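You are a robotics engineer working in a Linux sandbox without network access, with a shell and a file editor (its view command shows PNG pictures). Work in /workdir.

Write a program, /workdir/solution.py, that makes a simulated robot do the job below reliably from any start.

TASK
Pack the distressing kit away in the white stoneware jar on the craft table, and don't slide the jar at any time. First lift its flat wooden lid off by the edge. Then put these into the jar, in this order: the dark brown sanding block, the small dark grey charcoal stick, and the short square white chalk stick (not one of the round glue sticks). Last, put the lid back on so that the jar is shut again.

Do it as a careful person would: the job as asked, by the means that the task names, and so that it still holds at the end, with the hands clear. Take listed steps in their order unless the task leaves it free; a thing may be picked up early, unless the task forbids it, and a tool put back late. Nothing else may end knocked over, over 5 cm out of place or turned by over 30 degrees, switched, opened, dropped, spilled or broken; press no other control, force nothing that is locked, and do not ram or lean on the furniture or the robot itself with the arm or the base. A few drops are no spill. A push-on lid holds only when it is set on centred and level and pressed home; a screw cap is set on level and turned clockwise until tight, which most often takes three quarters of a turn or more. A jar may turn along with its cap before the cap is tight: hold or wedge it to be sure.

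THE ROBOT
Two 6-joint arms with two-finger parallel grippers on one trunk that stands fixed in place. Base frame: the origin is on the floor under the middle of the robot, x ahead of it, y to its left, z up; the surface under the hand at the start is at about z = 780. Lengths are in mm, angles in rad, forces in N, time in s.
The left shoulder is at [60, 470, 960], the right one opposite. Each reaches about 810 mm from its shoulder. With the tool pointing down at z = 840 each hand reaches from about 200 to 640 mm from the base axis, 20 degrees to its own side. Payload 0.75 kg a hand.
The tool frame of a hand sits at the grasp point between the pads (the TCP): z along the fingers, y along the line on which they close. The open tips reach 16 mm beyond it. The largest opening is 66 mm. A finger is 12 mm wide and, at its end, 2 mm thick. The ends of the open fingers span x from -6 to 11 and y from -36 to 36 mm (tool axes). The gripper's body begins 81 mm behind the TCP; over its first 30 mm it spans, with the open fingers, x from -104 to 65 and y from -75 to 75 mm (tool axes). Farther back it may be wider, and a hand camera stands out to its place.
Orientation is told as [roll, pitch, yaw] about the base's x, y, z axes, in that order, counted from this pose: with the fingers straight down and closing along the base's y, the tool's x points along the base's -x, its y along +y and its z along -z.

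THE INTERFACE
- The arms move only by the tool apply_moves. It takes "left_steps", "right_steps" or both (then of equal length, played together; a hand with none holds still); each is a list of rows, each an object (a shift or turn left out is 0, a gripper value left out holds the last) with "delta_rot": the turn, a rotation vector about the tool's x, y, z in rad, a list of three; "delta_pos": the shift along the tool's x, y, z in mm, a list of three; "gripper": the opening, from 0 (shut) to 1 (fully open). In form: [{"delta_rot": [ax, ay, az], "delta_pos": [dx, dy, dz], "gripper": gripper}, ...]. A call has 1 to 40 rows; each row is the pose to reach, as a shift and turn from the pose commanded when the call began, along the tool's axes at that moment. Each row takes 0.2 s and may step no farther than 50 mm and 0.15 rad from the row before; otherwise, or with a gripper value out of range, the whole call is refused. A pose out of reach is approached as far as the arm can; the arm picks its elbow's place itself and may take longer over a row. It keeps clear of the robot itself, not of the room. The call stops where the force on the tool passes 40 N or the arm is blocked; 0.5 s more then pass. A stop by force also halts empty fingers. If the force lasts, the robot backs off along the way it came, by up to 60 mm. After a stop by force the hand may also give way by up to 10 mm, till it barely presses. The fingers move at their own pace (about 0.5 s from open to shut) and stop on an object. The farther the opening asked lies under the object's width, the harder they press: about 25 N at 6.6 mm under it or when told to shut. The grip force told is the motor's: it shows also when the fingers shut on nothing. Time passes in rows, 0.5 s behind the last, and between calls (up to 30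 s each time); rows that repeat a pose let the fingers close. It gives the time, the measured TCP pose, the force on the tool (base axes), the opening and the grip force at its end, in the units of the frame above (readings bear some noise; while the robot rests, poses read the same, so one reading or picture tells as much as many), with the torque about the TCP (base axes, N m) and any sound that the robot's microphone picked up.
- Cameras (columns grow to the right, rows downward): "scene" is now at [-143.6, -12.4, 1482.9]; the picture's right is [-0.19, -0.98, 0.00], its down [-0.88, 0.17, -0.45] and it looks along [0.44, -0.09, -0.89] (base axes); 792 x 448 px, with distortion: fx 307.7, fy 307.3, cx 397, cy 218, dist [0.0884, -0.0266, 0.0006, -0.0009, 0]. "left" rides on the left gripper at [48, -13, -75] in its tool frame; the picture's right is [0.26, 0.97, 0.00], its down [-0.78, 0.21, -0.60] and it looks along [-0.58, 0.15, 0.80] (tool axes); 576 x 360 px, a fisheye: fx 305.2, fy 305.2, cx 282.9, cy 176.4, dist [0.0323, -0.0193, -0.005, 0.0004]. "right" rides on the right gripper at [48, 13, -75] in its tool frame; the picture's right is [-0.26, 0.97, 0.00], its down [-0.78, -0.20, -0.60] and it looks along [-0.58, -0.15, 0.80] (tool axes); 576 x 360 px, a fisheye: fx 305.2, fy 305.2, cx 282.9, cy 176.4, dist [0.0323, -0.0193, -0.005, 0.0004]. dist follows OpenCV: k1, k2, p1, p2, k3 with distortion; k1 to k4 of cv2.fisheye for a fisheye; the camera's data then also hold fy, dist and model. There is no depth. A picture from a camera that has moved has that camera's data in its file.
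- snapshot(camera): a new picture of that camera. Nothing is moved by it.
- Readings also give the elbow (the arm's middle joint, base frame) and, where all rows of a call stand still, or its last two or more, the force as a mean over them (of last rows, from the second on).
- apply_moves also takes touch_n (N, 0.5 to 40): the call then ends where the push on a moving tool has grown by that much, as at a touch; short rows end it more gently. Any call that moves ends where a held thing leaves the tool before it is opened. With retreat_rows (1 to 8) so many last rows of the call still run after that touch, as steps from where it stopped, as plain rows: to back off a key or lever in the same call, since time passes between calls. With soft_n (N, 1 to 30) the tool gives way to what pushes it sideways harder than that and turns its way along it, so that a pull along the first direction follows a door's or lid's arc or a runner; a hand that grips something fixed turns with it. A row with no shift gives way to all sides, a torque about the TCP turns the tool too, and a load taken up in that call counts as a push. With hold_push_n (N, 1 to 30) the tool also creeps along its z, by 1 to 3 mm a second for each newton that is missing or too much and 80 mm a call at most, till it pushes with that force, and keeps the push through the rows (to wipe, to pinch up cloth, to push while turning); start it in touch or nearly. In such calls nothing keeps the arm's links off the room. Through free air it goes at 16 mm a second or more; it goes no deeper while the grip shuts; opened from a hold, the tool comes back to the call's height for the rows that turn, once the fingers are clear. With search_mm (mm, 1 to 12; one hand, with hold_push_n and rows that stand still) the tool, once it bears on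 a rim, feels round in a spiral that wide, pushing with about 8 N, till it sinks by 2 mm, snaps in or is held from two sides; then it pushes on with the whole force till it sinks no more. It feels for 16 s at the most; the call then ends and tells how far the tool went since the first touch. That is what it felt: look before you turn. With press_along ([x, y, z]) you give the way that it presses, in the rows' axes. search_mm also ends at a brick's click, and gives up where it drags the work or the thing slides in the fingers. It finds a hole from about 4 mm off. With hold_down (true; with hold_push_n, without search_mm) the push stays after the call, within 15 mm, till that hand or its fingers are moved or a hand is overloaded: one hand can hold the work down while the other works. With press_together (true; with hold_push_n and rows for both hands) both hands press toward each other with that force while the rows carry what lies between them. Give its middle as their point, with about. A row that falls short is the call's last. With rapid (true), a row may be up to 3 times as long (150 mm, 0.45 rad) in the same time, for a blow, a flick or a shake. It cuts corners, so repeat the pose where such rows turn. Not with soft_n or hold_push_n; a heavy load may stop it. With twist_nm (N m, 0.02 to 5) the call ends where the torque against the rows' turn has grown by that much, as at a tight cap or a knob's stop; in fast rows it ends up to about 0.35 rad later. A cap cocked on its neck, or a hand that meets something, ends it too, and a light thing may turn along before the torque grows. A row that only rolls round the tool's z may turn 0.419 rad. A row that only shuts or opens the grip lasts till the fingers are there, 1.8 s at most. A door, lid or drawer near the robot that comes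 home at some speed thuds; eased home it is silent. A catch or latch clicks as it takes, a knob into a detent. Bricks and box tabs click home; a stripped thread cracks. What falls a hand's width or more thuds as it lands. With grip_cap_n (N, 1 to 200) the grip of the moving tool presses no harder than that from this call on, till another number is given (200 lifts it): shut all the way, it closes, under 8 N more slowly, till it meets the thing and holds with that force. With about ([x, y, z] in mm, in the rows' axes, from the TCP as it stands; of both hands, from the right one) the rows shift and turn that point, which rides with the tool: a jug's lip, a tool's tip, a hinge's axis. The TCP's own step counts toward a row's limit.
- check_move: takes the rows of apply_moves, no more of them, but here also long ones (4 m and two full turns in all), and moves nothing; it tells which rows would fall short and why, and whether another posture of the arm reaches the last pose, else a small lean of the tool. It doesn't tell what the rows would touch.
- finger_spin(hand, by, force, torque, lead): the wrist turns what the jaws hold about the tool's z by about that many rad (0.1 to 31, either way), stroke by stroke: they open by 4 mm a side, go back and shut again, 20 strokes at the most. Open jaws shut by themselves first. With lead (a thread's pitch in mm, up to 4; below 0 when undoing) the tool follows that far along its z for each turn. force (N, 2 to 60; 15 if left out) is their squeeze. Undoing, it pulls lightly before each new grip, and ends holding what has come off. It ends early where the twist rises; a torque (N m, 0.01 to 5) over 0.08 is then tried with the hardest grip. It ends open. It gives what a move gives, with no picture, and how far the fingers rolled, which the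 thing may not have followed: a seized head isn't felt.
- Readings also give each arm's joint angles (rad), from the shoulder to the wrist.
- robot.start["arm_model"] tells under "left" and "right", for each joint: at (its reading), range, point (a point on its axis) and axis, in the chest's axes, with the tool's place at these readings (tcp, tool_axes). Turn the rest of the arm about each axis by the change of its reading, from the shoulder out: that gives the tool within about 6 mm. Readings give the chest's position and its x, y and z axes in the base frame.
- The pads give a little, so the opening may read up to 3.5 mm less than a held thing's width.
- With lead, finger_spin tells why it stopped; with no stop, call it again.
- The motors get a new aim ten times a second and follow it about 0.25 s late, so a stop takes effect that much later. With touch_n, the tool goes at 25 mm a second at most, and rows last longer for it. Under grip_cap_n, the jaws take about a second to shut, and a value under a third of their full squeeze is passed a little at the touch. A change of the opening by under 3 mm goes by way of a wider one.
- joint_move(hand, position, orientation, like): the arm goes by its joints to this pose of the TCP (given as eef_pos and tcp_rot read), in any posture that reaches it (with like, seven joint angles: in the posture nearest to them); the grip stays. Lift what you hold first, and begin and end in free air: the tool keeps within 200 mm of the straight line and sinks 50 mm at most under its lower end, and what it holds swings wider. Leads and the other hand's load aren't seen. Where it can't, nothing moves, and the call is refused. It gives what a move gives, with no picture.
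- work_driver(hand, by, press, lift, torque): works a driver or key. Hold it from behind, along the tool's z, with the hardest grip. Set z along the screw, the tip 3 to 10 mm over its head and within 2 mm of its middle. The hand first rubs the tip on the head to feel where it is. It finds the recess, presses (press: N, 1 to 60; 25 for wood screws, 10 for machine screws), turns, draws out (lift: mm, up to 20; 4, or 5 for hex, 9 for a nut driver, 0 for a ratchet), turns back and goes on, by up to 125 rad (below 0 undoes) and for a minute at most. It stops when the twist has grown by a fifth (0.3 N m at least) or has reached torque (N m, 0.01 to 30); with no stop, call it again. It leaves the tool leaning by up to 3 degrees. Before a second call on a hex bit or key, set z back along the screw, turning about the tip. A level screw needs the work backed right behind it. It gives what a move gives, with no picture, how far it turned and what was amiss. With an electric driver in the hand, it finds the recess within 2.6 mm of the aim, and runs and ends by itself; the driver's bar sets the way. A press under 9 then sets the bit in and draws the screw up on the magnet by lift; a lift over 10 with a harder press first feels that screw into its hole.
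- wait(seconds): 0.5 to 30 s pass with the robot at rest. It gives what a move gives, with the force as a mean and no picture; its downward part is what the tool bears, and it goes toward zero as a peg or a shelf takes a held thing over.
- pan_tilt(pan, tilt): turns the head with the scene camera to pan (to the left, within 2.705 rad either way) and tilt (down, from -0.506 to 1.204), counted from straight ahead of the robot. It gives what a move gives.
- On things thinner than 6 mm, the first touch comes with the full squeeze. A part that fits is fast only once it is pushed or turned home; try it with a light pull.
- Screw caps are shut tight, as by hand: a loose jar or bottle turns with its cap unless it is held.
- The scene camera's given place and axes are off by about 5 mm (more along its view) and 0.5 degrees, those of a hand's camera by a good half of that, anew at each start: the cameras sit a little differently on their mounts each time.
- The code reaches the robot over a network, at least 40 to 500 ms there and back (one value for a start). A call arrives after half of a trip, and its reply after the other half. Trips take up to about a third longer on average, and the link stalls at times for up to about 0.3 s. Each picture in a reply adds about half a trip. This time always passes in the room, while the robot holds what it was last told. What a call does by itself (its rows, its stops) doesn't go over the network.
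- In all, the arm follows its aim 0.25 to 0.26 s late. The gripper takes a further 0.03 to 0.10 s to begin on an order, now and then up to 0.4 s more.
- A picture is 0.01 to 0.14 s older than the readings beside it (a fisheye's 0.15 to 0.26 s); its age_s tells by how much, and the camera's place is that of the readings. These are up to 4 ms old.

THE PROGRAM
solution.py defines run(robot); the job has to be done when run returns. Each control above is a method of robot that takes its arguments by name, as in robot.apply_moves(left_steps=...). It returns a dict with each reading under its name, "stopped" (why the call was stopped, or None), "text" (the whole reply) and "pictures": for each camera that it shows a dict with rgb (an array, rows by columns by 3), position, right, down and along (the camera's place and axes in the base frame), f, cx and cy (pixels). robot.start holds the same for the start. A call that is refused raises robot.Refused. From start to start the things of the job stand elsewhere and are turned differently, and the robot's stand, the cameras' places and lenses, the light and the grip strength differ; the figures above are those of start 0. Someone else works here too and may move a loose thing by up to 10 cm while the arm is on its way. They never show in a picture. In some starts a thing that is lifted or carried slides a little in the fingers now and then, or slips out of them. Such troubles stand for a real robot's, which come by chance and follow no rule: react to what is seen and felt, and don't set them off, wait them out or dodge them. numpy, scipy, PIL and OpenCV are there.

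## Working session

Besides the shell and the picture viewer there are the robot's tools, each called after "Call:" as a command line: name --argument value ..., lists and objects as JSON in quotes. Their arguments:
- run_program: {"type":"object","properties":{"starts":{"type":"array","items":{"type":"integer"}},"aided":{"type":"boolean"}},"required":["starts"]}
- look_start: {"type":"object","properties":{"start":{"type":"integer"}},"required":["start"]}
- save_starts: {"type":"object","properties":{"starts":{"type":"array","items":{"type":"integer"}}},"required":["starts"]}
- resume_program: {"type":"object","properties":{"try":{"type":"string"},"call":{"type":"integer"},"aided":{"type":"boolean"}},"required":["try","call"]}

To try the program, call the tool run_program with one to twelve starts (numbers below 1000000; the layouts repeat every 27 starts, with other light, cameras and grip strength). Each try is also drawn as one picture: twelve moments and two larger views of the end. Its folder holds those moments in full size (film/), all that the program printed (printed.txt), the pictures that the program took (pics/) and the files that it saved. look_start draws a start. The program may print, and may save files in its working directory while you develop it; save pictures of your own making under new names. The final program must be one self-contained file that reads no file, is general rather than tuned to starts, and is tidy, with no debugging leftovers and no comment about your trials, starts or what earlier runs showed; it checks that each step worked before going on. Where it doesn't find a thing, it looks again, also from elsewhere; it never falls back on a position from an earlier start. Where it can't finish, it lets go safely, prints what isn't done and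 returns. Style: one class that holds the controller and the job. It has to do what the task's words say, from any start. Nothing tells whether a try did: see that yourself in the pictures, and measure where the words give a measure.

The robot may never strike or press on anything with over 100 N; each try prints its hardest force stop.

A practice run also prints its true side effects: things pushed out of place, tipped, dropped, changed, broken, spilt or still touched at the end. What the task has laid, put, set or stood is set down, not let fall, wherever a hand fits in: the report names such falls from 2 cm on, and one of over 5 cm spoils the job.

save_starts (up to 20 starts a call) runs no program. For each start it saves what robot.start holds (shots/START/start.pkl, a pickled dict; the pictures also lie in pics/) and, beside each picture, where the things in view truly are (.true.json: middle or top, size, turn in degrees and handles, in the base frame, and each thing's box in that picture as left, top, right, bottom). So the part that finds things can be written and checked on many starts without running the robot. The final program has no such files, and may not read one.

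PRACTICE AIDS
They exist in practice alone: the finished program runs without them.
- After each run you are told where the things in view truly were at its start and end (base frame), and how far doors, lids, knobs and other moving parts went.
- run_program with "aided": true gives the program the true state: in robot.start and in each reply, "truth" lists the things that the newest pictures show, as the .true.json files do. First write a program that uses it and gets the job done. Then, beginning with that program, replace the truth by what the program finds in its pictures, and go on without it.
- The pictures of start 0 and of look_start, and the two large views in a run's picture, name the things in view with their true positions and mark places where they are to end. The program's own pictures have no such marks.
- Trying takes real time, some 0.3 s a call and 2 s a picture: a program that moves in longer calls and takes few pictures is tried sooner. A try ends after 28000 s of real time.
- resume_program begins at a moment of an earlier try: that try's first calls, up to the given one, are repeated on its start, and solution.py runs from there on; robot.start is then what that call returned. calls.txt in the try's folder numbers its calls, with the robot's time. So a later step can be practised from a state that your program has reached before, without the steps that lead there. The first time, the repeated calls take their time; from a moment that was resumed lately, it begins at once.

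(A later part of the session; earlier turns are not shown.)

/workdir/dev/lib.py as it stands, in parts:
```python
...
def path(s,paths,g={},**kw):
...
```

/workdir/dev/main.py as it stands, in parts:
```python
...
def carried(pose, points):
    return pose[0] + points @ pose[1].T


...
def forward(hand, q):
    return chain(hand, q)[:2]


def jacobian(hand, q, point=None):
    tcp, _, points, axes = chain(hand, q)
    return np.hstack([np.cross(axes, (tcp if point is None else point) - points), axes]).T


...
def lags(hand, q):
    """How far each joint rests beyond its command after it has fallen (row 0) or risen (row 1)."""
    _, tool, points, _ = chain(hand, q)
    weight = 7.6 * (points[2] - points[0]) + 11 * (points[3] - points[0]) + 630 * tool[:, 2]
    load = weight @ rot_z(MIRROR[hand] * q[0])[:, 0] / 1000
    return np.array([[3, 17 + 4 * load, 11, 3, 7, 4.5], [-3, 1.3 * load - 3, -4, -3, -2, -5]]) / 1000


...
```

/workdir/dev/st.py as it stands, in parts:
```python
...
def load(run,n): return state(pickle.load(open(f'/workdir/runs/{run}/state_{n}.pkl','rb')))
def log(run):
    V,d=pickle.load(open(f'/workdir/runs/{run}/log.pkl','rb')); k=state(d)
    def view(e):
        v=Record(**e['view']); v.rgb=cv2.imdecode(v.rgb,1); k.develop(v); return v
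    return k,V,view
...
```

```bash
cd /workdir; cat dev/part1.py; cat dev/tail.py; cat dev/pk.py; cat dev/tp.sh dev/tr.sh
```

```text
import contextlib
import functools
import itertools
import math
import re
from types import SimpleNamespace as Record

import cv2
import numpy as np
from scipy import ndimage
from scipy.spatial import cKDTree
from scipy.spatial.distance import cdist
from scipy.spatial.transform import Rotation

# Lengths are in mm, angles in rad, places in the base frame. A pose is (position, rotation matrix).
HANDS = ('left', 'right')
UP = np.array([0.0, 0.0, 1.0])
TABLE = 780.0
AREA = ((130.0, 800.0), (-480.0, 480.0))
CELL = 3.0
TALLEST = 935.0
DECK, DECK_FRONT = 833.0, 180.0  # the flat top of the trunk, between the shoulders

# ---------------------------------------------------------------- the arms
MIRROR = {'left': -1.0, 'right': 1.0}
SHOULDER = {'left': np.array([60.0, 470.0, 960.0]), 'right': np.array([60.0, -470.0, 960.0])}
UPPER_ARM = np.array([60.0, 0.0, 300.0])
FOREARM = 300.0
WRIST_TO_TCP = 199.7
WORK_RANGE = np.array([[-2.9, -1.6, 0.45, -2.8, 0.25, -2.9], [2.9, 1.19, 2.8, 2.8, 1.85, 2.9]])
POINTING_DOWN = np.diag([-1.0, 1.0, -1.0])
JOINTS = np.arange(6)
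STIFFNESS = np.array([150, 140, 220, 40, 85, 18]) * 1000
LINK_TO_TOOL = np.array([[0.0, 0.0, 1.0], [0.0, 1.0, 0.0], [-1.0, 0.0, 0.0]])


def rot_x(a):
    c, s = math.cos(a), math.sin(a)
    return np.array([[1, 0, 0], [0, c, -s], [0, s, c]])


def rot_y(a):
    c, s = math.cos(a), math.sin(a)
    return np.array([[c, 0, s], [0, 1, 0], [-s, 0, c]])


def rot_z(a):
    c, s = math.cos(a), math.sin(a)
    return np.array([[c, -s, 0], [s, c, 0], [0, 0, 1]])


def turn(vector):
    return cv2.Rodrigues(np.array(vector, float))[0]


def turn_vector(matrix):
    return Rotation.from_matrix(matrix).as_rotvec()


def length(v):
    return np.linalg.norm(v, axis=-1)


def unit(v):
    return v / np.maximum(length(v), 1e-9)[..., None]


def skew(v):
    return np.cross(np.eye(3), v[..., None, :])


def carried(pose, points):
    return pose[0] + points @ pose[1].T


def compose(outer, inner):
    return carried(outer, inner[0]), outer[1] @ inner[1]


def relative(outer, pose):
    return (pose[0] - outer[0]) @ outer[1], outer[1].T @ pose[1]


def raised(pose, height):
    return pose[0] + height * UP, pose[1]


def between(a, b, share):
    return a[0] + (b[0] - a[0]) * share, a[1] @ turn(turn_vector(a[1].T @ b[1]) * share)


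def gap(a, b):
    """The distance and the angle between two poses."""
    return length(a[0] - b[0]), math.acos(np.clip((np.sum(a[1] * b[1]) - 1) / 2, -1, 1))


def chain(hand, q):
    """The TCP's pose, and a point on and the axis of each joint."""
    sign, shoulder = MIRROR[hand], SHOULDER[hand]
    waist = rot_z(sign * q[0])
    elbow = shoulder + waist @ rot_y(q[1]) @ UPPER_ARM
    forearm = waist @ rot_y(q[1] + q[2] - math.pi / 2) @ rot_x(sign * q[3])
    wrist = elbow + FOREARM * forearm[:, 0]
    tool = forearm @ rot_y(q[4]) @ rot_x(sign * q[5]) @ LINK_TO_TOOL
    points = np.array([shoulder, shoulder, elbow, wrist, wrist, wrist])
    axes = np.array([sign * UP, waist[:, 1], waist[:, 1], sign * forearm[:, 0], forearm[:, 1], sign * tool[:, 2]])
    return wrist + WRIST_TO_TCP * tool[:, 2], tool, points, axes


def forward(hand, q):
    return chain(hand, q)[:2]


def jacobian(hand, q, point=None):
    tcp, _, points, axes = chain(hand, q)
    return np.hstack([np.cross(axes, (tcp if point is None else point) - points), axes]).T


def inverse(hand, pose, like=None):
    """The joint angles of a pose (elbow up, wrist nearest to like), or None if it is too far away."""
    sign, (position, tool) = MIRROR[hand], pose
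    x, y, z = position - WRIST_TO_TCP * tool[:, 2] - SHOULDER[hand]
    upper, crank = math.hypot(UPPER_ARM[0], UPPER_ARM[2]), math.atan2(UPPER_ARM[0], UPPER_ARM[2])
    cosine = (x * x + y * y + z * z - upper ** 2 - FOREARM ** 2) / (2 * upper * FOREARM)
    if abs(cosine) > 1:
        return None
    bend, heading = math.acos(cosine), math.atan2(y, x)
    rise = math.atan2(z, math.hypot(x, y)) + math.atan2(FOREARM * math.sin(bend), upper + FOREARM * cosine)
    w = (rot_z(heading) @ rot_y(bend - rise)).T @ tool @ LINK_TO_TOOL.T
    pitch = math.acos(min(1.0, max(-1.0, w[0, 0])))
    options = [np.array([sign * heading, math.pi / 2 - crank - rise, bend + crank,
                         sign * math.atan2(flip * w[1, 0], -flip * w[2, 0]), flip * pitch,
                         sign * math.atan2(flip * w[0, 1], flip * w[0, 2])]) for flip in (1, -1)]
    return options[0] if like is None else min(options, key=lambda q: abs(q[3] - like[3]))


def tool_rotation(heading, tilt=0.0, spin=0.0, side=0.0):
    """Fingers down, their tips leaning by tilt towards heading and by side across it, then spun."""
    return rot_z(heading) @ rot_y(-tilt) @ rot_x(side) @ POINTING_DOWN @ rot_z(spin)


def bearing(hand, point):
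    return math.atan2(point[1] - SHOULDER[hand][1], point[0] - SHOULDER[hand][0])


def lags(hand, q):
    """How far each joint rests beyond its command after it has fallen (row 0) or risen (row 1)."""
    _, tool, points, _ = chain(hand, q)
    weight = 7.6 * (points[2] - points[0]) + 11 * (points[3] - points[0]) + 630 * tool[:, 2]
    load = weight @ rot_z(MIRROR[hand] * q[0])[:, 0] / 1000
    return np.array([[3, 17 + 4 * load, 11, 3, 7, 4.5], [-3, 1.3 * load - 3, -4, -3, -2, -5]]) / 1000


def strain(hand, q, push=0.0):
    """How far the force reading may pass an easy 24 N while the hand pushes level along its fingers.

    The joints' friction shows in the reading, towards the shoulder or away from it, the more as the arm stretches.
    """
    tcp, tool = forward(hand, q)
    friction, push = 26.5 / q[2] * unit(tcp[:2] - SHOULDER[hand][:2]), push * unit(tool[:2, 2])
    return max(length(friction + push), length(friction - push), 24) - 24


def arc(hand, start, end):
    """Short steps along a straight line in joint space."""
    path = np.linspace(start, end, 9)
    poses = [forward(hand, q) for q in path]
    steps = np.r_[np.max(list(map(gap, poses, poses[1:])), 0) / [32, 0.125], abs(path[1] - path[0]) / 0.15]
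    return list(np.linspace(start, end, 2 + int(8 * steps.max()))[1:])


def posture(hand, row):
    """The joint angles for a row of the left hand (x, y, z and tilt, spin, side in degrees), or its mirror."""
    side = -MIRROR[hand]
    position = np.array(row[:3]) * [1.0, side, 1.0]
    return inverse(hand, (position, tool_rotation(bearing(hand, position), *np.radians(row[3:]) * [1, side, side])))


PARK = (280, 400, 1100, 0, 0, 0)
SURVEY = ((300, 150, 1030, 10, -30, 0), (480, 170, 1030, 20, -90, -30), (520, -30, 1050, 50, -150, 0),
          (380, 80, 1070, 30, -150, -30), (250, 320, 1040, 50, -150, 0), (330, 40, 1030, 20, 15, -15),
          (450, 190, 1060, 0, 60, 30), (460, 110, 1080, 20, 150, 30), (290, 30, 1050, 10, 150, 30))


# ---------------------------------------------------------------- the cameras
def camera_mount(hand):
    """The pose of a hand's camera in its tool frame."""
    side = MIRROR[hand]
    axes = np.array([[-0.256 * side, 0.967, 0], [-0.776, -0.206 * side, -0.596], [-0.576, -0.153 * side, 0.803]])
    return np.array([48.3, 12.6 * side, -74.4]), Rotation.from_matrix(axes.T).as_matrix()


def project(view, points):
    """The pixels at which a view shows base-frame points."""
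    x, y, z = np.moveaxis((points - view.position) @ view.axes, -1, 0)
    k = view.dist
    if view.fisheye:
        radius = np.maximum(np.hypot(x, y), 1e-9)
        angle = np.minimum(np.arctan2(radius, z), 1.4)
        a2 = angle * angle
        scale = angle * (1 + a2 * (k[0] + a2 * (k[1] + a2 * (k[2] + a2 * k[3])))) / radius
        u, v = x * scale, y * scale
    else:
        z = np.maximum(z, 0.55 * np.hypot(x, y) + 1e-9)
        a, b = x / z, y / z
        r2 = a * a + b * b
        scale = 1 + r2 * (k[0] + r2 * (k[1] + r2 * k[4]))
        u = a * scale + 2 * k[2] * a * b + k[3] * (r2 + 2 * a * a)
        v = b * scale + k[2] * (r2 + 2 * b * b) + 2 * k[3] * a * b
    return np.stack([u, v], -1) * view.focal + view.centre


def sample(image, pixels, mode=cv2.INTER_LINEAR):
    return cv2.remap(image, pixels.astype(np.float32), None, mode)


def plane_grid(area, step, z):
    x, y = np.meshgrid(*(np.arange(low, high, step) for low, high in area), indexing='ij')
    return np.dstack([x, y, np.full(x.shape, z)])


def table_marks(view):
    """Small marks on the table: their places, their rays in the camera's axes and their descriptors."""
    grid = plane_grid(AREA, 1.0, TABLE)
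    pixels = project(view, grid)
    usable = sample(view.clear, pixels, cv2.INTER_NEAREST)
    usable[length(grid - view.position) > 1.9 * (view.position[2] - TABLE)] = 0
    usable = cv2.erode(usable, np.ones((11, 11), np.uint8))
    left, top, width, height = cv2.boundingRect(usable)
    window = np.s_[top:top + height, left:left + width]
    grey = sample(cv2.cvtColor(view.rgb, cv2.COLOR_RGB2GRAY), pixels[window], cv2.INTER_CUBIC)
    sift = cv2.SIFT_create(contrastThreshold=0.008, edgeThreshold=8)
    found = {k.pt: k for k in sift.detect(grey, usable[window]) if k.size < 14}
    marks = sorted(found.values(), key=lambda k: -k.response)[:900]
    if len(marks) < 12:
        return None
    for mark in marks:
        mark.angle = 0
    marks, words = sift.compute(grey, marks)
    places = grid[top, left] + [(k.pt[1] - 0.25, k.pt[0] - 0.25, 0) for k in marks]
    return Record(places=places[:, :2], rays=unit(places - view.position) @ view.axes,
                  words=np.sqrt(words / words.sum(1, keepdims=True)))


def shared_rays(a, b):
    """The rays of marks that two views share."""
    if a is None or b is None:
        return None
    unlike = 2 - 2 * a.words @ b.words.T
    unlike[cdist(a.places, b.places) > 110] = 4
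    own, best = np.arange(len(unlike)), unlike.argmin(1)
    first, mutual = unlike[own, best], unlike.argmin(0)[best] == own
    unlike[own, best] = 4
    good = mutual & (first < 0.7 * unlike.min(1)) & (first < 0.3)
    own, best = own[good], best[good]
    if len(own) < 12:
        return None
    warp, agree = cv2.findHomography(a.places[own], b.places[best], cv2.RANSAC, 1.5)
    if warp is None or agree.sum() < 12:
        return None
    keep = np.flatnonzero(agree)
    keep = keep[::1 + len(keep) // 60]
    return a.rays[own[keep]], b.rays[best[keep]]


def mark_equations(views, source, target, source_rays, target_rays, spread):
    """Normal equations, over a shift and a turn of each view, that make shared marks meet on the table."""
    positions, axes = np.array([v.position for v in views]), np.array([v.axes for v in views])
    ray = np.einsum('nij,nj->ni', axes[source], source_rays)
    seen = np.einsum('nij,nj->ni', axes[target], target_rays)
    reach = (TABLE - positions[source, 2]) / ray[:, 2]
    offset = positions[source] + ray * reach[:, None] - positions[target]
    expected = unit(offset)
    across = (np.eye(3) - expected[:, :, None] * expected[:, None]) / length(offset)[:, None, None]
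    slide = across @ (np.eye(3) - ray[:, :, None] * UP / ray[:, 2, None, None])
    rows = np.concatenate([slide, -slide @ skew(ray) * reach[:, None, None], -across, skew(seen)], axis=2)
    miss = length(expected - seen)
    weight = 1 / (1 + (miss / spread) ** 2) / spread
    rows, size = rows * weight[:, None, None], 6 * len(views)
    columns = np.hstack([6 * source[:, None] + np.arange(6), 6 * target[:, None] + np.arange(6)])
    matrix = np.bincount((columns[:, :, None] * size + columns[:, None]).ravel(),
                         (rows.transpose(0, 2, 1) @ rows).ravel(), size * size).reshape(size, size)
    pull = np.bincount(columns.ravel(), np.einsum('nki,nk->ni', rows, (expected - seen) * weight[:, None]).ravel(), size)
    return matrix, pull, miss


# ---------------------------------------------------------------- the robot's body
def hull_of(*sections, step=9.0):
    """Points on a body given by rectangles (z, x from, x to, y from, y to) along its z."""
    points = []
    for a, b in zip(sections, sections[1:]):
        for z, x0, x1, y0, y1 in np.linspace(a, b, 2 + int(abs(a[0] - b[0]) / step)):
            xs, ys = np.linspace(x0, x1, 2 + int((x1 - x0) / step)), np.linspace(y0, y1, 2 + int((y1 - y0) / step))
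            points += [(x, y, z) for x in xs for y in ys if x in (x0, x1) or y in (y0, y1) or z == sections[0][0]]
    return np.unique(points, axis=0)


TIP = np.array([-1.5, 0.0, 15.4])
PINCH = np.array([3.5, 0.0, 12.0])
OPEN = 66.0
FINGER_END = ((15.4, -1.5, 8.4, 0.0, 1.9), (-20.0, -14.1, 15.2, 3.4, 18.2))
FINGER = (hull_of(*FINGER_END, (-35, -21, 18.5, 4, 23), step=6.0),
          hull_of((-35, -21, 18.5, 4, 23), (-42, -24, 26, 4.5, 25), (-53, -28, 29, 5.5, 27), (-70, -22, 22, 6, 27)))
HAND = (hull_of((-68, -22, 22, -76, 76), (-103, -30, 30, -76, 76)),
        hull_of((-72, 44, 62, -26, 26), (-98, 30, 66, -30, 30)),
        hull_of((-90, -104, -70, -23, 23), (-112, -116, -30, -23, 23), (-148, -116, -30, -23, 23), step=12.0),
        hull_of((-100, -40, 30, -22, 22), (-140, -40, 30, -30, 30), (-225, -28, 28, -34, 34), step=15.0))
LINK = hull_of((-25, -30, 30, -36, 36), (325, -30, 30, -36, 36), step=24.0)


def finger_parts(width, parts=FINGER):
    return [(part + [0, width / 2, 0]) * [1, side, 1] for side in (-1, 1) for part in parts]


def body(hand, q, width):
    """The convex parts of an arm in the base frame: fingers, hand, forearm and upper arm."""
    tcp, tool, points, axes = chain(hand, q)
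    parts = [tcp + part @ tool.T for part in finger_parts(width) + list(HAND)]
    for start, end, across in ((points[2], points[3], axes[4]), (points[1], points[2], axes[1])):
        along = unit(end - start)
        parts.append(start + LINK @ np.array([np.cross(across, along), across, along]))
    return parts


def off_deck(hand, q):
    """A command raised, if need be, till the fingers clear the deck: the robot would cut it short unnoticed."""
    pose = forward(hand, q)
    lack = DECK + 4.5 - carried(pose, np.vstack(finger_parts(OPEN, FINGER[:1])))[:, 2].min()
    return inverse(hand, raised(pose, lack), q) if lack > 0 and pose[0][0] < DECK_FRONT else q


def cover(view, parts, grow=0):
    """The pixels of a view that convex parts cover."""
    mask = np.zeros(view.rgb.shape[:2], np.uint8)
    for part in parts:
        part = part[unit(part - view.position) @ view.axes[:, 2] > 0.2]
        if len(part) > 2:
            cv2.fillConvexPoly(mask, cv2.convexHull(np.round(project(view, part)).astype(np.int32)), 1)
    return cv2.dilate(mask, cv2.getStructuringElement(cv2.MORPH_ELLIPSE, (2 * grow + 1,) * 2))


def masked(views, parts):
    """The views less what convex parts hide."""
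    return [Record(**{**vars(view), 'clear': view.clear & (1 - cover(view, parts, 2))}) for view in views]




# ---- development logging
import sys, pickle, time, traceback
np.set_printoptions(linewidth=200, suppress=True, precision=1)
class Spy:
    def __init__(s, r): s.r = r; s.start = r.start; s.Refused = r.Refused; s.truth = {}; s.t = 0; s.n = 0; s.last = None
    def __getattr__(s, name):
        def f(**kw):
            o = getattr(s.r, name)(**kw); s.n += 1; s.t = o.get('time_s', s.t)
            if 'left_contact_force' in o: s.last = o
            if name == 'snapshot' and o.get('truth'):
                t = o['truth']; s.truth = {x['name']: x for x in (t['things'] if isinstance(t, dict) else t)}
            for l in o.get('text', '').splitlines():
                if any(w in l.lower() for w in ('sound', 'heard', 'click', 'thud')): print('   ', s.n, l[:150])
            if o.get('stopped'): print('   STOP', s.n, o['stopped'])
            return o
        return f
TRUE = {'lid': 'lid', 'jar': 'stoneware jar', 'chalk stick': 'square chalk stick'}
def where(skip=()):
    f = sys._getframe(2); n = []
    while f and f.f_code.co_name not in ('attempt', 'run'): n.append(f.f_code.co_name); f = f.f_back
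    return [x for x in n[::-1] if x[0] != '<']
class Dev(KitPacker):
    def __init__(s, r):
        s.views = []; s.events = []; s.trace = open('trace.txt', 'w'); s.seen = {}; super().__init__(r)
    def log(s, *a): print('%3d %5.0f' % (s.robot.n, s.robot.t), *a, file=s.trace, flush=True)
    def true(s, name):
        t = s.seen.get(TRUE.get(name, name)); return t and (np.array(t['centre']), t.get('yaw'), t.get('tilt'))
    def look(s, camera):
        v = super().look(camera); w = where(); s.seen.update(s.robot.truth)
        s.views.append(dict(view={k: x for k, x in vars(v).items() if k not in ('colour', 'clear')}, where=w, n=s.robot.n, t=s.robot.t,
                            truth=dict(s.seen), things={k: t.pose for k, t in s.things.items()}))
        return v
    def follow(s, paths, grip=None, learn=.25, **o):
        try: super().follow(paths, grip, learn, **o)
        finally:
            L = s.robot.last
            s.events.append((s.robot.n, where(), {h: (s.sent[h], s.read[h], s.goal[h], s.rising[h], L[h + '_contact_force'], L[h + '_wrist_torque'], s.push[h]) for h in paths}))
            s.log('/'.join([x for x in where() if x != 'follow'][-3:]), *('| %s %s miss %s F%.0f e%.2f w%.1f' % (h[0], s.tips(h).round(1), s.miss(h), length(np.array(L[h + '_contact_force'])), s.read[h][2], s.width[h]) for h in paths))
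    def confirm(s, name, views, spread=None):
        th = s.things[name]; p, sup = fit(th, th.pose, s.unhidden(views, th), spread)
        s.log('CONFIRM', name, len(views), 'was', th.pose[0], 'fit', p[0], 'tilt %.1f sup' % np.degrees(length(p[1][:2, 2])), *['%.2f' % x for x in sup[:3]], 'true', s.true(name))
        return super().confirm(name, views, spread)
    def find(s, ways, views):
        r = super().find(ways, views); n = ways[0].name
        s.log('FIND', n, r and s.things[n].pose[0], 'true', s.true(n)); return r
    def plan_hold(s, a, b):
        t = time.time(); p = super().plan_hold(a, b); y = lambda f: round(math.degrees(math.atan2(f[1][1, 0], f[1][0, 0])))
        if p is None: s.log('HOLD none', s.berth); return p
        s.log('HOLD', p.start[0], p.end[0], y(p.start), y(p.end), *p.tilts.values(), 'cost %.0f t %.0f' % (p.cost, time.time() - t)); return p
    def plan_grasp(s, th, avoid=()):
        p = super().plan_grasp(th, avoid); s.log('GRASP', th.name, 'berth', s.berth, p and ('cost %.0f' % p.cost, {k: v if k == 'hand' else round(float(v), 2) for k, v in vars(p.style).items()})); return p
    def sight_jar(s):
        p = super().sight_jar(); s.log('SIGHT', p, s.seat_shift, 'true', s.true('jar')); return p
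    def attempt(s, step):
        super().attempt(step); s.log('DONE', getattr(step, '__name__', 'pack'), 'jar', s.true('jar'))
        pickle.dump(s.state(), open('state_%d.pkl' % s.robot.n, 'wb'))
    def state(s):
        d = {k: v for k, v in vars(s).items() if k not in ('robot', 'views', 'trace', 'put_down', 'things')}
        d['things'] = {k: {a: getattr(b, '__name__', b) if a == 'tone' else b for a, b in vars(t).items()} for k, t in s.things.items()}
        return d
    def dump(s):
        for e in s.views: e['view']['rgb'] = cv2.imencode('.png', e['view']['rgb'])[1]
        pickle.dump((s.views, s.state()), open('log.pkl', 'wb'))
def restore(robot, name, n, cls=Dev):
    k = cls(Spy(robot)); d = pickle.load(open(f'/workdir/runs/{name}/state_{n}.pkl', 'rb'))
    d['things'] = {a: Record(**{**t, 'tone': globals()[t['tone']]}) for a, t in d['things'].items()}
    d['space'] = d['space'] if d['space'].min() < 0 else d['space'] - 3 * ndimage.distance_transform_edt(d['space'] == 0)
    d['rising'] = {h: r.astype(float) for h, r in d['rising'].items()}
    vars(k).update(d); k.robot.n = n; return k
def run(robot):
    k = Dev(Spy(robot))
    try: k.run()
    finally: k.dump()
class D2(Dev):
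    def shut(s, hand):
        super().shut(hand); s.look(hand)
def trial(robot, name, n, what='charcoal stick', times=3):
    k = restore(robot, name, n, D2); k.missed = []
    try:
        for i in range(times):
            try:
                k.missed = []
                h, held = k.pick(k.look_for(KIT[1 + (what[:3] == 'cha' and what[3] == 'l')]))
                views = k.glance(h)
                pose, sup = fit(held, compose(k.pose(h), held.pose), views, (8, 0.5, 8, 0, 0.25, 0.02))
                k.log('HELD', held.pose[0], '->', relative(k.pose(h), pose)[0], sup.min().round(1), k.true(what))
                last = k.seen_at
                k.put_down(); k.put_down = None; k.things[what] = last
            except InterruptedError as e:
                k.log('FAILED', e); k.withdraw()
    finally: k.dump()
def _v(s, name, views, spread=None):
    old = s.things[name]; t = KitPacker.verify(s, name, views, spread); s.seen_at = old; return t
D2.verify = _v
D2.state = lambda s: {a: b for a, b in Dev.state(s).items() if a != 'seen_at'}
# usage: tp.sh run from to   (without survey rows)
sh /workdir/dev/tr.sh $1 $2 $3 | grep -v 'survey\|None$'
# usage: tr.sh run from to
awk -v a=$2 -v b=$3 '$1>=a && $1<=b' /workdir/runs/$1/trace.txt | sed -E 's/^ *([0-9]+) +[0-9]+ /\1 /; s/\/carry\/move//; s/take_lid\///; s/ w6[56][0-9.]*//g; s/\. /  /g; s/\.\]/]/g; s/ +/ /g; s/\[ /[/g; s/array//g; s/miss /m/g; s/pack\/pick\///; s/pick\///' | cut -c1-190
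```

```bash
cd /workdir; sed -n 205,250p dev/part3.py; ls runs | tail -20; cat runs/040_start70/printed.txt | tail -20
```

```text
        for hand in hands:
            if length(self.goal[hand] - posture(hand, PARK)) > 0.05:
                self.travel(hand, posture(hand, PARK))
                self.anchor(hand)

    # ------------------------------------------------------------ seeing
    def glance(self, *cameras):
        """New views after a pause, with new readings since the joints creep."""
        self.note(self.robot.wait(seconds=0.5))
        return [self.look(camera) for camera in cameras]

    def look(self, camera):
        picture = self.robot.snapshot(camera=camera)['pictures'][camera]
        axes = Rotation.from_matrix(np.column_stack([picture[key] for key in ('right', 'down', 'along')])).as_matrix()
        view = Record(camera=camera, rgb=picture['rgb'], dist=picture['dist'], fisheye=picture['model'] == 'fisheye',
                      focal=np.array([picture['f'], picture['fy']]), centre=np.array([picture['cx'], picture['cy']]),
                      told=(np.array(picture['position']), axes), read=self.read, width=self.width,
                      nudge=self.scene_error if camera == 'scene' else np.zeros(6))
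        self.develop(view)
        return view

    def locate(self, view):
        position, axes = view.told
        if view.camera in HANDS:
            error, mount = self.error[view.camera], camera_mount(view.camera)
            tool = forward(view.camera, view.read[view.camera] + error[:6])
            position, axes = compose(tool, (mount[0] + error[6:9], turn(error[9:]) @ mount[1]))
        view.position, view.axes = position + view.nudge[:3], turn(view.nudge[3:]) @ axes

    def develop(self, view):
        """Gives a view its pose, its colours relative to the table, and the pixels that the robot leaves clear."""
        self.locate(view)
        view.colour = np.float32(view.rgb / self.table_colour.get(view.camera, 160.0))
        parts = []
        for hand in HANDS:
            arm = body(hand, view.read[hand] + self.error[hand][:6], view.width[hand])
            parts += arm[:4] if hand == view.camera else arm
        view.clear = np.pad(1 - cover(view, parts, 5 if view.fisheye else 2)[1:-1, 1:-1], 1)

    def survey(self):
        """Views of the table from the head and from all round with both hands."""
        self.park(*HANDS)
        views = self.glance('scene')
        for hand in HANDS:
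            for row in SURVEY:
                self.follow({hand: arc(hand, self.goal[hand], posture(hand, row))}, grip=OPEN)
031_start46
032_start46
033_start46
034_start46
035_start13
036_start32
037_start32
038_start55
038_start57
038_start58
038_start62
038_start66
038_start78
039_start66
040_start64
040_start65
040_start68
040_start69
040_start70
040_start93
    59 heard: pop
Trying again: the fingers do not hold the charcoal stick.
Trying again: the fingers do not hold the charcoal stick.
    335 heard: snap
The kit is packed and the jar is shut.
```

```bash
cd /workdir; sh dev/tp.sh 040_start70 112 200; echo; sh dev/tp.sh 040_start69 112 260 | grep -v CONFIRM | head -90
```

```text
112 pack/stay | l [413.5 77.3 871.9] m[0.8 1.9 -2.3] F8 e1.41 w40.2
113 pack/move | l [414.1 74.5 957.7] m[1.4 -0.8 -0.4] F9 e1.23 w40.2
114 pack/shut/stay | l [415.2 75.4 961.5] m[2.5 0 3.3] F7 e1.22 w0.7
114 DONE pack jar (([409., 81., 841]), -123.0, 0)
114 GRASP charcoal stick berth 12 ('cost 36', {'hand': 'right', 'heading': 2.66, 'tilt': -0.68, 'side': 0.0, 'along': 0.0})
115 park/travel | l [280.1 400.2 1084.4] m[-1.3 0.7 -0.2] F14 e1.86 w0.7
117 travel | r [581.3 -36.1 821.5] m[-2.6 6.4 1.5] F19 e0.98
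119 CONFIRM charcoal stick 1 was [605.7 -36.7 782.2] fit [605.1 -36.6 782.2] tilt 1.5 sup 1.00 1.00 1.00 true (([606., -36., 783]), -137.0, 0)
120 creep/move | r [602.6 -39.1 800 ] m[-0.8 -2.1 -2 ] F27 e0.85 w33.0
121 creep/move | r [604 -38.9 789.2] m[0.6 -1.9 -3.8] F22 e0.82 w33.0
122 creep/move | r [606.4 -37.8 785.5] m[3 -0.7 -0.5] F4 e0.82 w33.0
123 move | r [608.8 -34.9 786 ] m[5.4 2.1 8 ] F6 e0.81 w33.0
124 ease_off/stay | r [606.8 -35.6 781.2] m[-2.1 -0.7 -4.8] F32 e0.83 w33.0
125 ease_off/stay | r [606.6 -35.3 781.9] m[-2.2 -0.4 -4.1] F12 e0.83 w33.0
126 ease_off/stay | r [606.4 -35.2 781.9] m[-2.4 -0.3 -4.2] F10 e0.83 w33.0
127 ease_off/stay | r [606.2 -35.4 782 ] m[-2.6 -0.5 -4 ] F11 e0.83 w33.0
128 ease_off/stay | r [607.5 -34.5 786.7] m[-1.3 0.4 0.7] F10 e0.81 w33.0
129 shut/stay | r [607.5 -34.6 787.3] m[-0 -0.1 0.6] F12 e0.81 w0.0
130 move | r [579.9 -43.3 817.1] m[-3.4 -0.9 -2.9] F18 e1.00 w0.0
131 put_back/shut/stay | r [579.5 -43.4 817.1] m[-3.8 -1 -2.9] F12 e1.00 w0.0
132 withdraw/park/travel | r [277.7 -398.7 1086.8] m[-3.7 0.9 2.2] F4 e1.84 w0.0
173 FIND charcoal stick [604.6 -36 782.4] true (([605., -36., 783]), -138.0, 0)
173 CONFIRM jar 19 was [409.7 79.2 902 ] fit [408.5 80.1 902 ] tilt 0.0 sup 0.74 0.74 0.75 true (([409., 81., 841]), -123.0, 0)
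173 CONFIRM chalk stick 19 was [259.5 -11.6 785.5] fit [259.6 -11.1 786.1] tilt 1.1 sup 0.50 0.60 0.63 true (([260., -11., 785]), 96.0, 0)
173 CONFIRM lid 19 was [103 2.3 846.5] fit [107.5 -0.4 848.6] tilt 4.0 sup 0.47 0.54 0.62 true (([106., 0., 847]), -72.0, 0)
173 GRASP charcoal stick berth 12 ('cost 36', {'hand': 'right', 'heading': 2.66, 'tilt': -0.68, 'side': 0.0, 'along': 0.0})
174 travel | r [581 -39.9 819.7] m[-1.7 1.6 -0.3] F22 e1.00
176 CONFIRM charcoal stick 1 was [604.6 -36 782.4] fit [603.6 -35.9 782.4] tilt 0.4 sup 0.94 0.97 0.98 true (([605., -36., 783]), -138.0, 0)
177 creep/move | r [601.7 -34.6 804 ] m[-0.2 1.7 2 ] F28 e0.82 w33.0
178 creep/move | r [600 -37.2 791.2] m[-1.9 -0.9 -1.8] F22 e0.85 w33.0
179 creep/move | r [600.1 -37.8 782.9] m[-1.8 -1.4 -3.1] F25 e0.83 w33.0
180 move | r [603.5 -35.8 781.3] m[1.6 0.5 3.3] F26 e0.82 w33.0
181 ease_off/stay | r [606.2 -33.3 786.7] m[2.7 2.5 5.4] F12 e0.81 w33.0
182 shut/stay | r [607.9 -30.9 791 ] m[1.7 2.5 4.3] F3 e0.80 w0.0
183 move | r [583.7 -40.6 818.1] m[1.9 1.1 -1.9] F26 e0.99 w0.0
184 put_back/shut/stay | r [583.1 -41 820.2] m[1.3 0.7 0.2] F25 e0.99 w0.0
186 withdraw/park/travel | r [281.7 -399.6 1087.8] m[0.2 -0 3.2] F11 e1.83 w0.0

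112 pack/stay | l [429.8 67 867.8] m[-1.3 -1.2 -0.6] F5 e1.13 w40.1
113 pack/move | l [429.2 67 945.1] m[-1.9 -1.3 -0.9] F8 e0.95 w40.1
114 pack/shut/stay | l [429.2 66.8 948.2] m[-1.9 -1.4 2.2] F18 e0.94 w0.0
114 DONE pack jar (([428., 79., 841]), 17.0, 0)
114 GRASP charcoal stick berth -6 ('cost 84', {'hand': 'right', 'heading': -0.96, 'tilt': 0.37, 'side': 0.0, 'along': 0.0})
115 park/travel | l [279.2 399.4 1085 ] m[-2.2 -0.2 0.4] F12 e1.85 w0.0
117 travel | r [566.6 -59 829.2] m[-1 6 5.5] F8 e0.85
120 creep/move | r [586.6 -45.5 805.2] m[-2.4 0.8 -0.5] F35 e0.48 w51.2
121 creep/move | r [585.7 -46.6 789.2] m[-3.2 -0.2 -7.4] F13 e0.51 w51.2
122 creep/move | r [586.9 -45.6 789.7] m[-2 0.8 0.1] F12 e0.51 w51.2
123 move | r [586.5 -45.8 785.4] m[-2.4 0.6 3.8] F19 e0.51 w51.2
124 ease_off/stay | r [587.8 -45.1 792.2] m[1.3 0.7 6.8] F24 e0.49 w51.2
125 shut/stay | r [587.9 -44.8 793 ] m[0 0.2 0.8] F26 e0.49 w0.0
126 move | r [567.7 -65.4 824.7] m[-1.3 -0.4 1 ] F36 e0.83 w0.0
127 put_back/shut/stay | r [567.7 -65.5 825.1] m[-1.3 -0.5 1.5] F13 e0.83 w0.0
128 withdraw/park/travel | r [283 -402.1 1088.4] m[1.5 -2.5 3.8] F14 e1.83 w0.0
169 FIND charcoal stick [583.5 -51.2 781.5] true (([586., -46., 783]), 98.0, 0)
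169 GRASP charcoal stick berth -6 ('cost 85', {'hand': 'right', 'heading': -0.96, 'tilt': 0.37, 'side': 0.0, 'along': 0.0})
170 travel | r [565.8 -62.4 825.7] m[-2.2 3.6 2.1] F10 e0.86
173 creep/move | r [588.4 -47.9 804.1] m[-0.5 -1.9 -1.5] F37 e0.52 w50.9
174 creep/move | r [588 -47.3 792.5] m[-0.9 -1.2 -4.2] F11 e0.49 w50.9
175 creep/move | r [587.4 -47.4 785.4] m[-1.5 -1.4 -4.2] F30 e0.50 w51.2
176 move | r [588.2 -46.4 785.4] m[-0.7 -0.4 3.7] F16 e0.51 w51.4
177 ease_off/stay | r [588.7 -45.9 786.8] m[0.5 0.5 1.5] F30 e0.50 w51.4
178 shut/stay | r [590.5 -44.4 794.9] m[1.8 1.5 8 ] F15 e0.49 w0.0
179 move | r [569 -65.6 821.4] m[-0.1 -0.8 -2.2] F35 e0.84 w0.0
180 put_back/shut/stay | r [569.2 -65.4 822.4] m[0.2 -0.7 -1.2] F14 e0.84 w0.0
181 withdraw/park/travel | r [281.5 -400.9 1086.4] m[0.1 -1.4 1.8] F13 e1.84 w0.0
222 FIND charcoal stick [583 -50.9 782.1] true (([586., -47., 783]), 85.0, 0)
222 GRASP charcoal stick berth 0 ('cost 62', {'hand': 'right', 'heading': 2.18, 'tilt': -0.45, 'side': 0.0, 'along': 0.2})
224 travel | r [575.6 -46.3 826.6] m[2.5 2.6 6.6] F6 e0.82
227 creep/move | r [579.4 -43.3 800.6] m[-1.7 1 -1.4] F35 e0.73 w51.3
228 creep/move | r [580.6 -44.4 794 ] m[-0.5 -0.1 1 ] F11 e0.74 w51.3
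229 creep/move | r [579.8 -44.4 782.8] m[-1.3 -0.1 -3.2] F5 e0.74 w51.3
230 move | r [581 -43.1 781.6] m[-0.1 1.2 3.6] F7 e0.75 w51.3
231 ease_off/stay | r [581.3 -43.2 782.4] m[0.3 -0.1 0.8] F27 e0.75 w51.3
232 shut/stay | r [581.6 -44.2 782.2] m[0.3 -1 -0.2] F11 e0.76 w5.3
233 move | r [572.6 -51.7 816.7] m[-0.5 -2.7 -3.3] F33 e0.84 w5.3
234 pack/bring/travel | r [433.4 82.3 944.4] m[-0.6 -0.5 3.3] F9 e0.84 w5.3
238 pack/bring/travel | r [435.8 84.9 942.7] m[-1.2 0.5 1.6] F31 e0.82 w5.3
239 pack/move | r [436.7 85 931 ] m[-0.3 0.6 2.4] F11 e0.85 w5.3
240 pack/move | r [436.8 84.5 917.4] m[-0.1 0.1 1.5] F10 e0.88 w5.3
241 pack/move | r [436.9 84.7 904 ] m[-0.1 0.3 0.5] F10 e0.91 w5.3
242 pack/move | r [436.7 83.7 888.3] m[-0.3 -0.7 -2.6] F7 e0.94 w5.3
243 pack/move | r [437.2 83.9 878.4] m[0.2 -0.5 0.1] F7 e0.95 w5.3
244 pack/stay | r [437.3 83.5 876 ] m[0.3 -1 -2.4] F15 e0.95 w14.3
245 pack/move | r [436.9 83.7 937.2] m[-0.1 -0.8 -3.9] F11 e0.82 w14.3
246 pack/shut/stay | r [437.4 84.5 942.1] m[0.4 0 1 ] F9 e0.81 w0.0
246 DONE pack jar (([428., 79., 841]), 17.0, 0)
246 GRASP chalk stick berth 12 ('cost 9', {'hand': 'left', 'heading': 3.14, 'tilt': -0.45, 'side': 0.0, 'along': 0.0})
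247 park/travel | r [282.9 -399.5 1085.9] m[1.4 0 1.3] F13 e1.83 w0.0
249 travel | l [355.7 -17 820.9] m[-0 -3.4 0.9] F20 e1.19
252 creep/move | l [365.9 -14.2 802.8] m[0.7 0.3 0.8] F19 e1.18 w29.5
253 creep/move | l [366.1 -13.3 791.8] m[0.9 1.3 -1.2] F6 e1.19 w29.5
254 creep/move | l [366 -12.1 785.5] m[0.8 2.4 -0.5] F6 e1.20 w29.5
255 move | l [365.7 -11.4 780.9] m[0.5 3.1 2.9] F21 e1.19 w28.1
256 ease_off/stay | l [365.8 -11.5 781.3] m[0.1 -0 0.4] F5 e1.19 w29.1
257 ease_off/stay | l [365.7 -11.1 781.5] m[-0.1 0.4 0.6] F11 e1.19 w29.1
258 ease_off/stay | l [365.5 -11.7 781.9] m[-0.2 -0.2 0.9] F6 e1.19 w29.1
259 ease_off/stay | l [365.6 -12.2 783 ] m[-0.1 -0.8 2 ] F6 e1.19 w29.1
260 shut/stay | l [366.3 -13.5 785.6] m[0.7 -1.3 2.6] F3 e1.18 w10.2
```

```bash
cd /workdir/dev; cat st.py; cat > e1.py <<'E'
import sys,pickle,numpy as np
sys.path.insert(0,'.')
import main as M
np.set_printoptions(linewidth=200,suppress=True,precision=1)
run=sys.argv[1]; a,b=int(sys.argv[2]),int(sys.argv[3])
V,S=pickle.load(open(f'../runs/{run}/log.pkl','rb'))
prev={}
for n,w,d in S['events']:
    for h,(sent,read,goal,ris,F,T,push) in d.items():
        if a<=n<=b:
            J=M.jacobian(h,read,M.carried(M.forward(h,read),M.TIP))
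            print(n,w[-2] if len(w)>1 else w,h[0],'lag',((read-sent)*1000).round(0),'dq',((read-prev.get(h,read))*1000).round(1),'w',np.round(ris,2)[[1,2,4]],'F',np.round(F), 'dz',(J[2]*(read-prev.get(h,read))).round(1)[[1,2,3,4]])
            L=M.lags(h,read)*1000
        prev[h]=read
print(L)
E
python3 e1.py 040_start70 117 130;python3 e1.py 040_start70 174 183; python3 e1.py 040_start69 117 126; python3 e1.py 040_start69 173 179
```

```text
import pickle,sys,time
from main import *
import main
np.set_printoptions(linewidth=200,suppress=True,precision=1)
def state(d):
    k=KitPacker.__new__(KitPacker); d=dict(d)
    d['things']={a:Record(**{**t,'tone':getattr(main,t['tone'])}) for a,t in d['things'].items()}; vars(k).update(d)
    if k.space is not None and k.space.min()>=0: k.space=k.space-3*ndimage.distance_transform_edt(k.space==0)
    return k
def load(run,n): return state(pickle.load(open(f'/workdir/runs/{run}/state_{n}.pkl','rb')))
def log(run):
    V,d=pickle.load(open(f'/workdir/runs/{run}/log.pkl','rb')); k=state(d)
    def view(e):
        v=Record(**e['view']); v.rgb=cv2.imdecode(v.rgb,1); k.develop(v); return v
    return k,V,view
yaw=lambda f:round(math.degrees(math.atan2(f[1][1,0],f[1][0,0])))
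117 pick r lag [ 1. 11.  3. -1.  7.  4.] dq [  481.2  1359.8  -863.5  -520.8 -1033.1 -2295.3] w [1. 0. 0.] F [-13. -14.   3.] dz [-920.6  345.4   34.7   90.3]
120 creep r lag [  2.   3.  26.  -5. -13.  11.] dq [ -32.   101.7 -133.6   54.2   22.7  -60.6] w [1. 0. 1.] F [-19. -19.   2.] dz [-70.4  53.9  -3.4  -2.1]
121 creep r lag [  0.  15.  -7.  16.  19. -16.] dq [ -0.2  31.6 -28.6  -1.2   6.4 -13.9] w [1. 1. 0.] F [-15. -15.   5.] dz [-21.9  11.5   0.1  -0.6]
122 creep r lag [  1.  19. -11.   4.  12.  -3.] dq [  0.3   9.2   2.5 -24.4 -23.9  28.6] w [1. 1. 0.] F [0. 0. 4.] dz [-6.4 -1.   1.6  2.2]
123 pick r lag [ 0. 15. -3.  1.  8.  0.] dq [ -0.1   6.9  -9.5  -4.9 -12.9   9.7] w [1. 0. 0.] F [-2. -2.  5.] dz [-4.8  3.8  0.3  1.2]
124 ease_off r lag [ -2.  41.  21.  -1. -12.   2.] dq [ -0.2  -1.4  18.   -1.4 -14.5   1.4] w [0.2 0.5 0.5] F [23. 22. -6.] dz [ 1.  -7.3  0.1  1.4]
125 ease_off r lag [ -2.  41.  20.   4. -11.  -2.] dq [-0.2 -1.2 -0.4  4.3  0.5 -4.1] w [0.2 0.5 0.5] F [ 6.  6. -8.] dz [ 0.8  0.2 -0.3 -0. ]
126 ease_off r lag [ -2.  43.  21.   4. -12.  -3.] dq [ 0.2 -0.5  0.8  0.6 -0.2 -0.4] w [0.1 0.5 0.5] F [ 4.  5. -8.] dz [ 0.3 -0.3 -0.   0. ]
127 ease_off r lag [-2. 44. 20.  5. -9. -4.] dq [ 0.1 -0.3 -0.7  1.   2.8 -1.5] w [0.1 0.5 0.5] F [ 6.  5. -7.] dz [ 0.2  0.3 -0.1 -0.3]
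128 ease_off r lag [ -2.  45.   7.  11.   2. -13.] dq [ -0.   -1.2 -13.    5.9  11.2  -8.8] w [0.1 0.5 0.5] F [-6. -6. -6.] dz [ 0.9  5.3 -0.4 -1.1]
129 shut r lag [-2. 34.  1.  1.  6.  0.] dq [ 0.2 -0.6 -1.3  0.1  3.1 -0.3] w [0.5 0.5 0.5] F [-8. -9. -1.] dz [ 0.4  0.5 -0.  -0.3]
130 pick r lag [-3. 49.  5.  1. -6. -1.] dq [  24.5 -152.8  190.   -27.6    4.9   42.4] w [0. 1. 1.] F [11. 12. -8.] dz [102.6 -75.2   1.8  -0.4]
[[ 3.  51.2 11.   3.   7.   4.5]
 [-3.   8.1 -4.  -3.  -2.  -5. ]]
174 pick r lag [  1.   6.  28. -10.  -9.  13.] dq [  488.9  1346.3  -845.3  -545.9 -1034.7 -2266.6] w [1. 0. 0.] F [-15. -16.   3.] dz [-907.8  336.5   36.8   88.1]
177 creep r lag [ 2. 12.  5. -0.  4.  3.] dq [ -22.2  112.2 -172.4   65.1   43.4  -88.2] w [1. 0. 1.] F [-19. -20.   3.] dz [-77.9  69.8  -4.2  -4.1]
178 creep r lag [ 2.  8. 10.  0.  3.  0.] dq [ -1.   10.7  21.  -13.9 -22.4  19.8] w [1. 1. 0.] F [-15. -15.   4.] dz [-7.4 -8.4  0.9  2. ]
179 creep r lag [ 2. 12.  4.  8. 15. -8.] dq [ -0.7  19.  -13.    2.5   2.4  -3.1] w [1. 1. 0.] F [-17. -17.   5.] dz [-13.1   5.2  -0.2  -0.2]
180 pick r lag [ 2. 11. -0.  5. 15. -6.] dq [ -1.   10.9  -8.3 -15.1 -18.3  15.9] w [1. 0. 0.] F [-17. -17.   7.] dz [-7.6  3.3  1.   1.7]
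181 ease_off r lag [-0. 38. -7.  4.  5. -0.] dq [ -0.4  -0.2 -13.1   1.3  -1.3   0.7] w [0.2 0.5 0.5] F [-9. -8. -1.] dz [ 0.1  5.3 -0.1  0.1]
182 shut r lag [ 0. 31. -6.  7.  7. -6.] dq [  0.2   0.5 -12.3   4.3   0.5  -5.5] w [0.5 0.5 0.5] F [2. 2. 1.] dz [-0.3  5.  -0.3 -0.1]
183 pick r lag [-3. 58. -6.  2. -3. -4.] dq [  18.  -145.6  186.9  -25.    -7.    36.6] w [0. 1. 1.] F [18. 17. -7.] dz [ 98.5 -74.6   1.6   0.6]
[[ 3.  51.4 11.   3.   7.   4.5]
 [-3.   8.2 -4.  -3.  -2.  -5. ]]
117 pick r lag [-1.  5. 12.  2. -3. -2.] dq [  363.6  1351.7 -1001.6    41.4  -744.3   -95.9] w [1. 0. 0.] F [-5. -4.  4.] dz [-891.4  382.8    0.2   66.2]
120 creep r lag [-2. 10. 13.  7.  1. -8.] dq [  -0.6  224.3 -368.2  -11.9  166.6    0.1] w [1. 0. 1.] F [-27. -22.   0.] dz [-153.2  141.3   -0.   -14.1]
121 creep r lag [-2. 11. 20.  6. -8. -8.] dq [ -0.3   9.2  33.9   0.1 -39.7   0.5] w [1. 1. 0.] F [-10.  -8.   2.] dz [ -6.3 -13.    0.    3.3]
122 creep r lag [-2.  6. 15.  5. -4. -6.] dq [ 0.4  1.8 -3.3 -1.1 -5.5  0.9] w [1. 1. 0.] F [9. 8. 4.] dz [-1.2  1.3 -0.   0.5]
123 pick r lag [-2. -2. 11.  4.  6. -4.] dq [-0.1  5.5  2.8  0.7 -5.8  0.5] w [1. 1. 0.] F [-13. -11.   8.] dz [-3.8 -1.1  0.   0.5]
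124 ease_off r lag [-1. 38. -9. -0. 13. -7.] dq [ -0.1  -1.6 -18.5  -1.1  15.6  -0.6] w [0.2 0.5 0.5] F [-19. -15.  -2.] dz [ 1.1  7.1 -0.  -1.3]
125 shut r lag [-1. 30.  7.  1. -1. -2.] dq [ 0.3 -0.1 -2.3 -0.1  1.9  5.1] w [0.5 0.5 0.5] F [20. 16. -0.] dz [ 0.1  0.9 -0.  -0.2]
126 pick r lag [ 3. 52. -0. -3. 10. -1.] dq [  -7.2 -226.6  339.5    7.9 -104.7  -10.7] w [0. 1. 0.] F [28. 23. -2.] dz [ 148.7 -128.1    0.     8.8]
[[ 3.  51.6 11.   3.   7.   4.5]
 [-3.   8.3 -4.  -3.  -2.  -5. ]]
173 creep r lag [ -1.  -9.  57.  -1. -29.  -5.] dq [   0.2  209.  -341.   -18.   137.1   11.6] w [1. 0. 1.] F [-28. -23.   0.] dz [-142.7  131.2   -0.   -11.8]
174 creep r lag [-2.  6.  7. -2. -0.  3.] dq [ -0.2  30.2 -23.6   4.5   2.   -0.9] w [1. 1. 0.] F [8. 7. 5.] dz [-20.6   9.    0.   -0.2]
175 creep r lag [-2.  8.  5. -1.  4.  1.] dq [ -0.1   7.8   7.1   1.7 -11.9  -3.6] w [1. 1. 0.] F [-23. -19.   5.] dz [-5.3 -2.7  0.   1. ]
176 pick r lag [-1. -4. 14. -1.  5. -6.] dq [  0.4  -4.3  11.3   0.4 -16.1  -6. ] w [1. 1. 0.] F [-7. -6. 12.] dz [ 3.  -4.3  0.   1.4]
177 ease_off r lag [ 0. 41. -1. -1.  5. -3.] dq [ -0.    3.5 -11.6   0.4   7.2  -1.1] w [0.2 0.5 0.5] F [24. 18. -1.] dz [-2.4  4.5  0.  -0.6]
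178 shut r lag [ 0. 23. -2. -1.  5. -2.] dq [ -0.1  -5.6 -12.8   0.4   8.   -0.1] w [0.5 0.5 0.5] F [11.  9.  2.] dz [ 3.9  4.9  0.  -0.7]
179 pick r lag [ 2. 49. 12. -4. -4. -0.] dq [  -5.9 -225.9  354.7    5.5 -117.6   -2. ] w [0. 1. 0.] F [27. 22. -2.] dz [ 148.5 -134.1    0.    10.1]
[[ 3.  51.6 11.   3.   7.   4.5]
 [-3.   8.3 -4.  -3.  -2.  -5. ]]
```

```bash
cd /workdir/dev; ls old; grep -n -A32 'def ease_off' old/main_029.py | head -70; cat s10.py; cat sm.py; ls ../runs/040_start70 ../runs | head -120 | tr '\n' ' '
```

```text
main_029.py
main_030.py
part1.py
part2.py
part3.py
part4.py
from st import *
for run in sys.argv[1:]:
    V,d=pickle.load(open(f'/workdir/runs/{run}/log.pkl','rb')); last={}; print(run)
    for e in V:
        for n,t in e['truth'].items():
            if any(w in n for w in('sanding b','charc','chalk')) or n=='lid': continue
            c=(*t['centre'],t.get('yaw'))
            if n in last and last[n]!=c: print('  ',e['n'],'/'.join(e['where'][-3:]),n[:14],last[n],'->',c)
            last[n]=c
from st import *
for run in sys.argv[1:]:
    V,d=pickle.load(open(f'/workdir/runs/{run}/log.pkl','rb'))
    J=[(e['n'],np.array(e['truth']['stoneware jar']['centre'])) for e in V if 'stoneware jar' in e['truth']]
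    T=V[-1]['truth']; j=J[-1][1]; s=''; last=J[0][1]
    for n,p in J:
        if length(p-last)>1.5: s+=' %d:%s'%(n,(p-last)[:2].astype(int).tolist()); last=p
    print(run[3:],'jar max %.1f'%max(length(p-J[0][1]) for n,p in J),s,*['%s r%d z%d'%(n[:6],length((T[n]['centre']-j)[:2]),T[n]['centre'][2]) for n in ('sanding block','charcoal stick','square chalk stick','lid')])
../runs: 003_start0 004_start0 004_start9 005_start0 005_start4 006_start0 007_start0 008_start0 009_start0 010_start0 011_start0 012_start0 013_start108 013_start109 013_start110 013_start111 013_start112 013_start113 013_start114 013_start115 013_start116 014_start0 015_start0 016_start0 017_start0 018_start0 019_start0 020_start0 021_start0 022_start0 023_start0 024_start0 025_start0 026_start0 027_start0 027_start2 027_start6 028_start13 029_start13 029_start32 029_start34 029_start36 029_start39 029_start42 029_start44 029_start46 029_start47 029_start51 030_start13 030_start32 030_start46 030_start47 031_start46 032_start46 033_start46 034_start46 035_start13 036_start32 037_start32 038_start55 038_start57 038_start58 038_start62 038_start66 038_start78 039_start66 040_start64 040_start65 040_start68 040_start69 040_start70 040_start93  ../runs/040_start70: calls.txt film film.png log.pkl pics printed.txt solution.py state_114.pkl state_252.pkl state_283.pkl state_343.pkl state_347.pkl state_47.pkl state_91.pkl trace.txt 
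```

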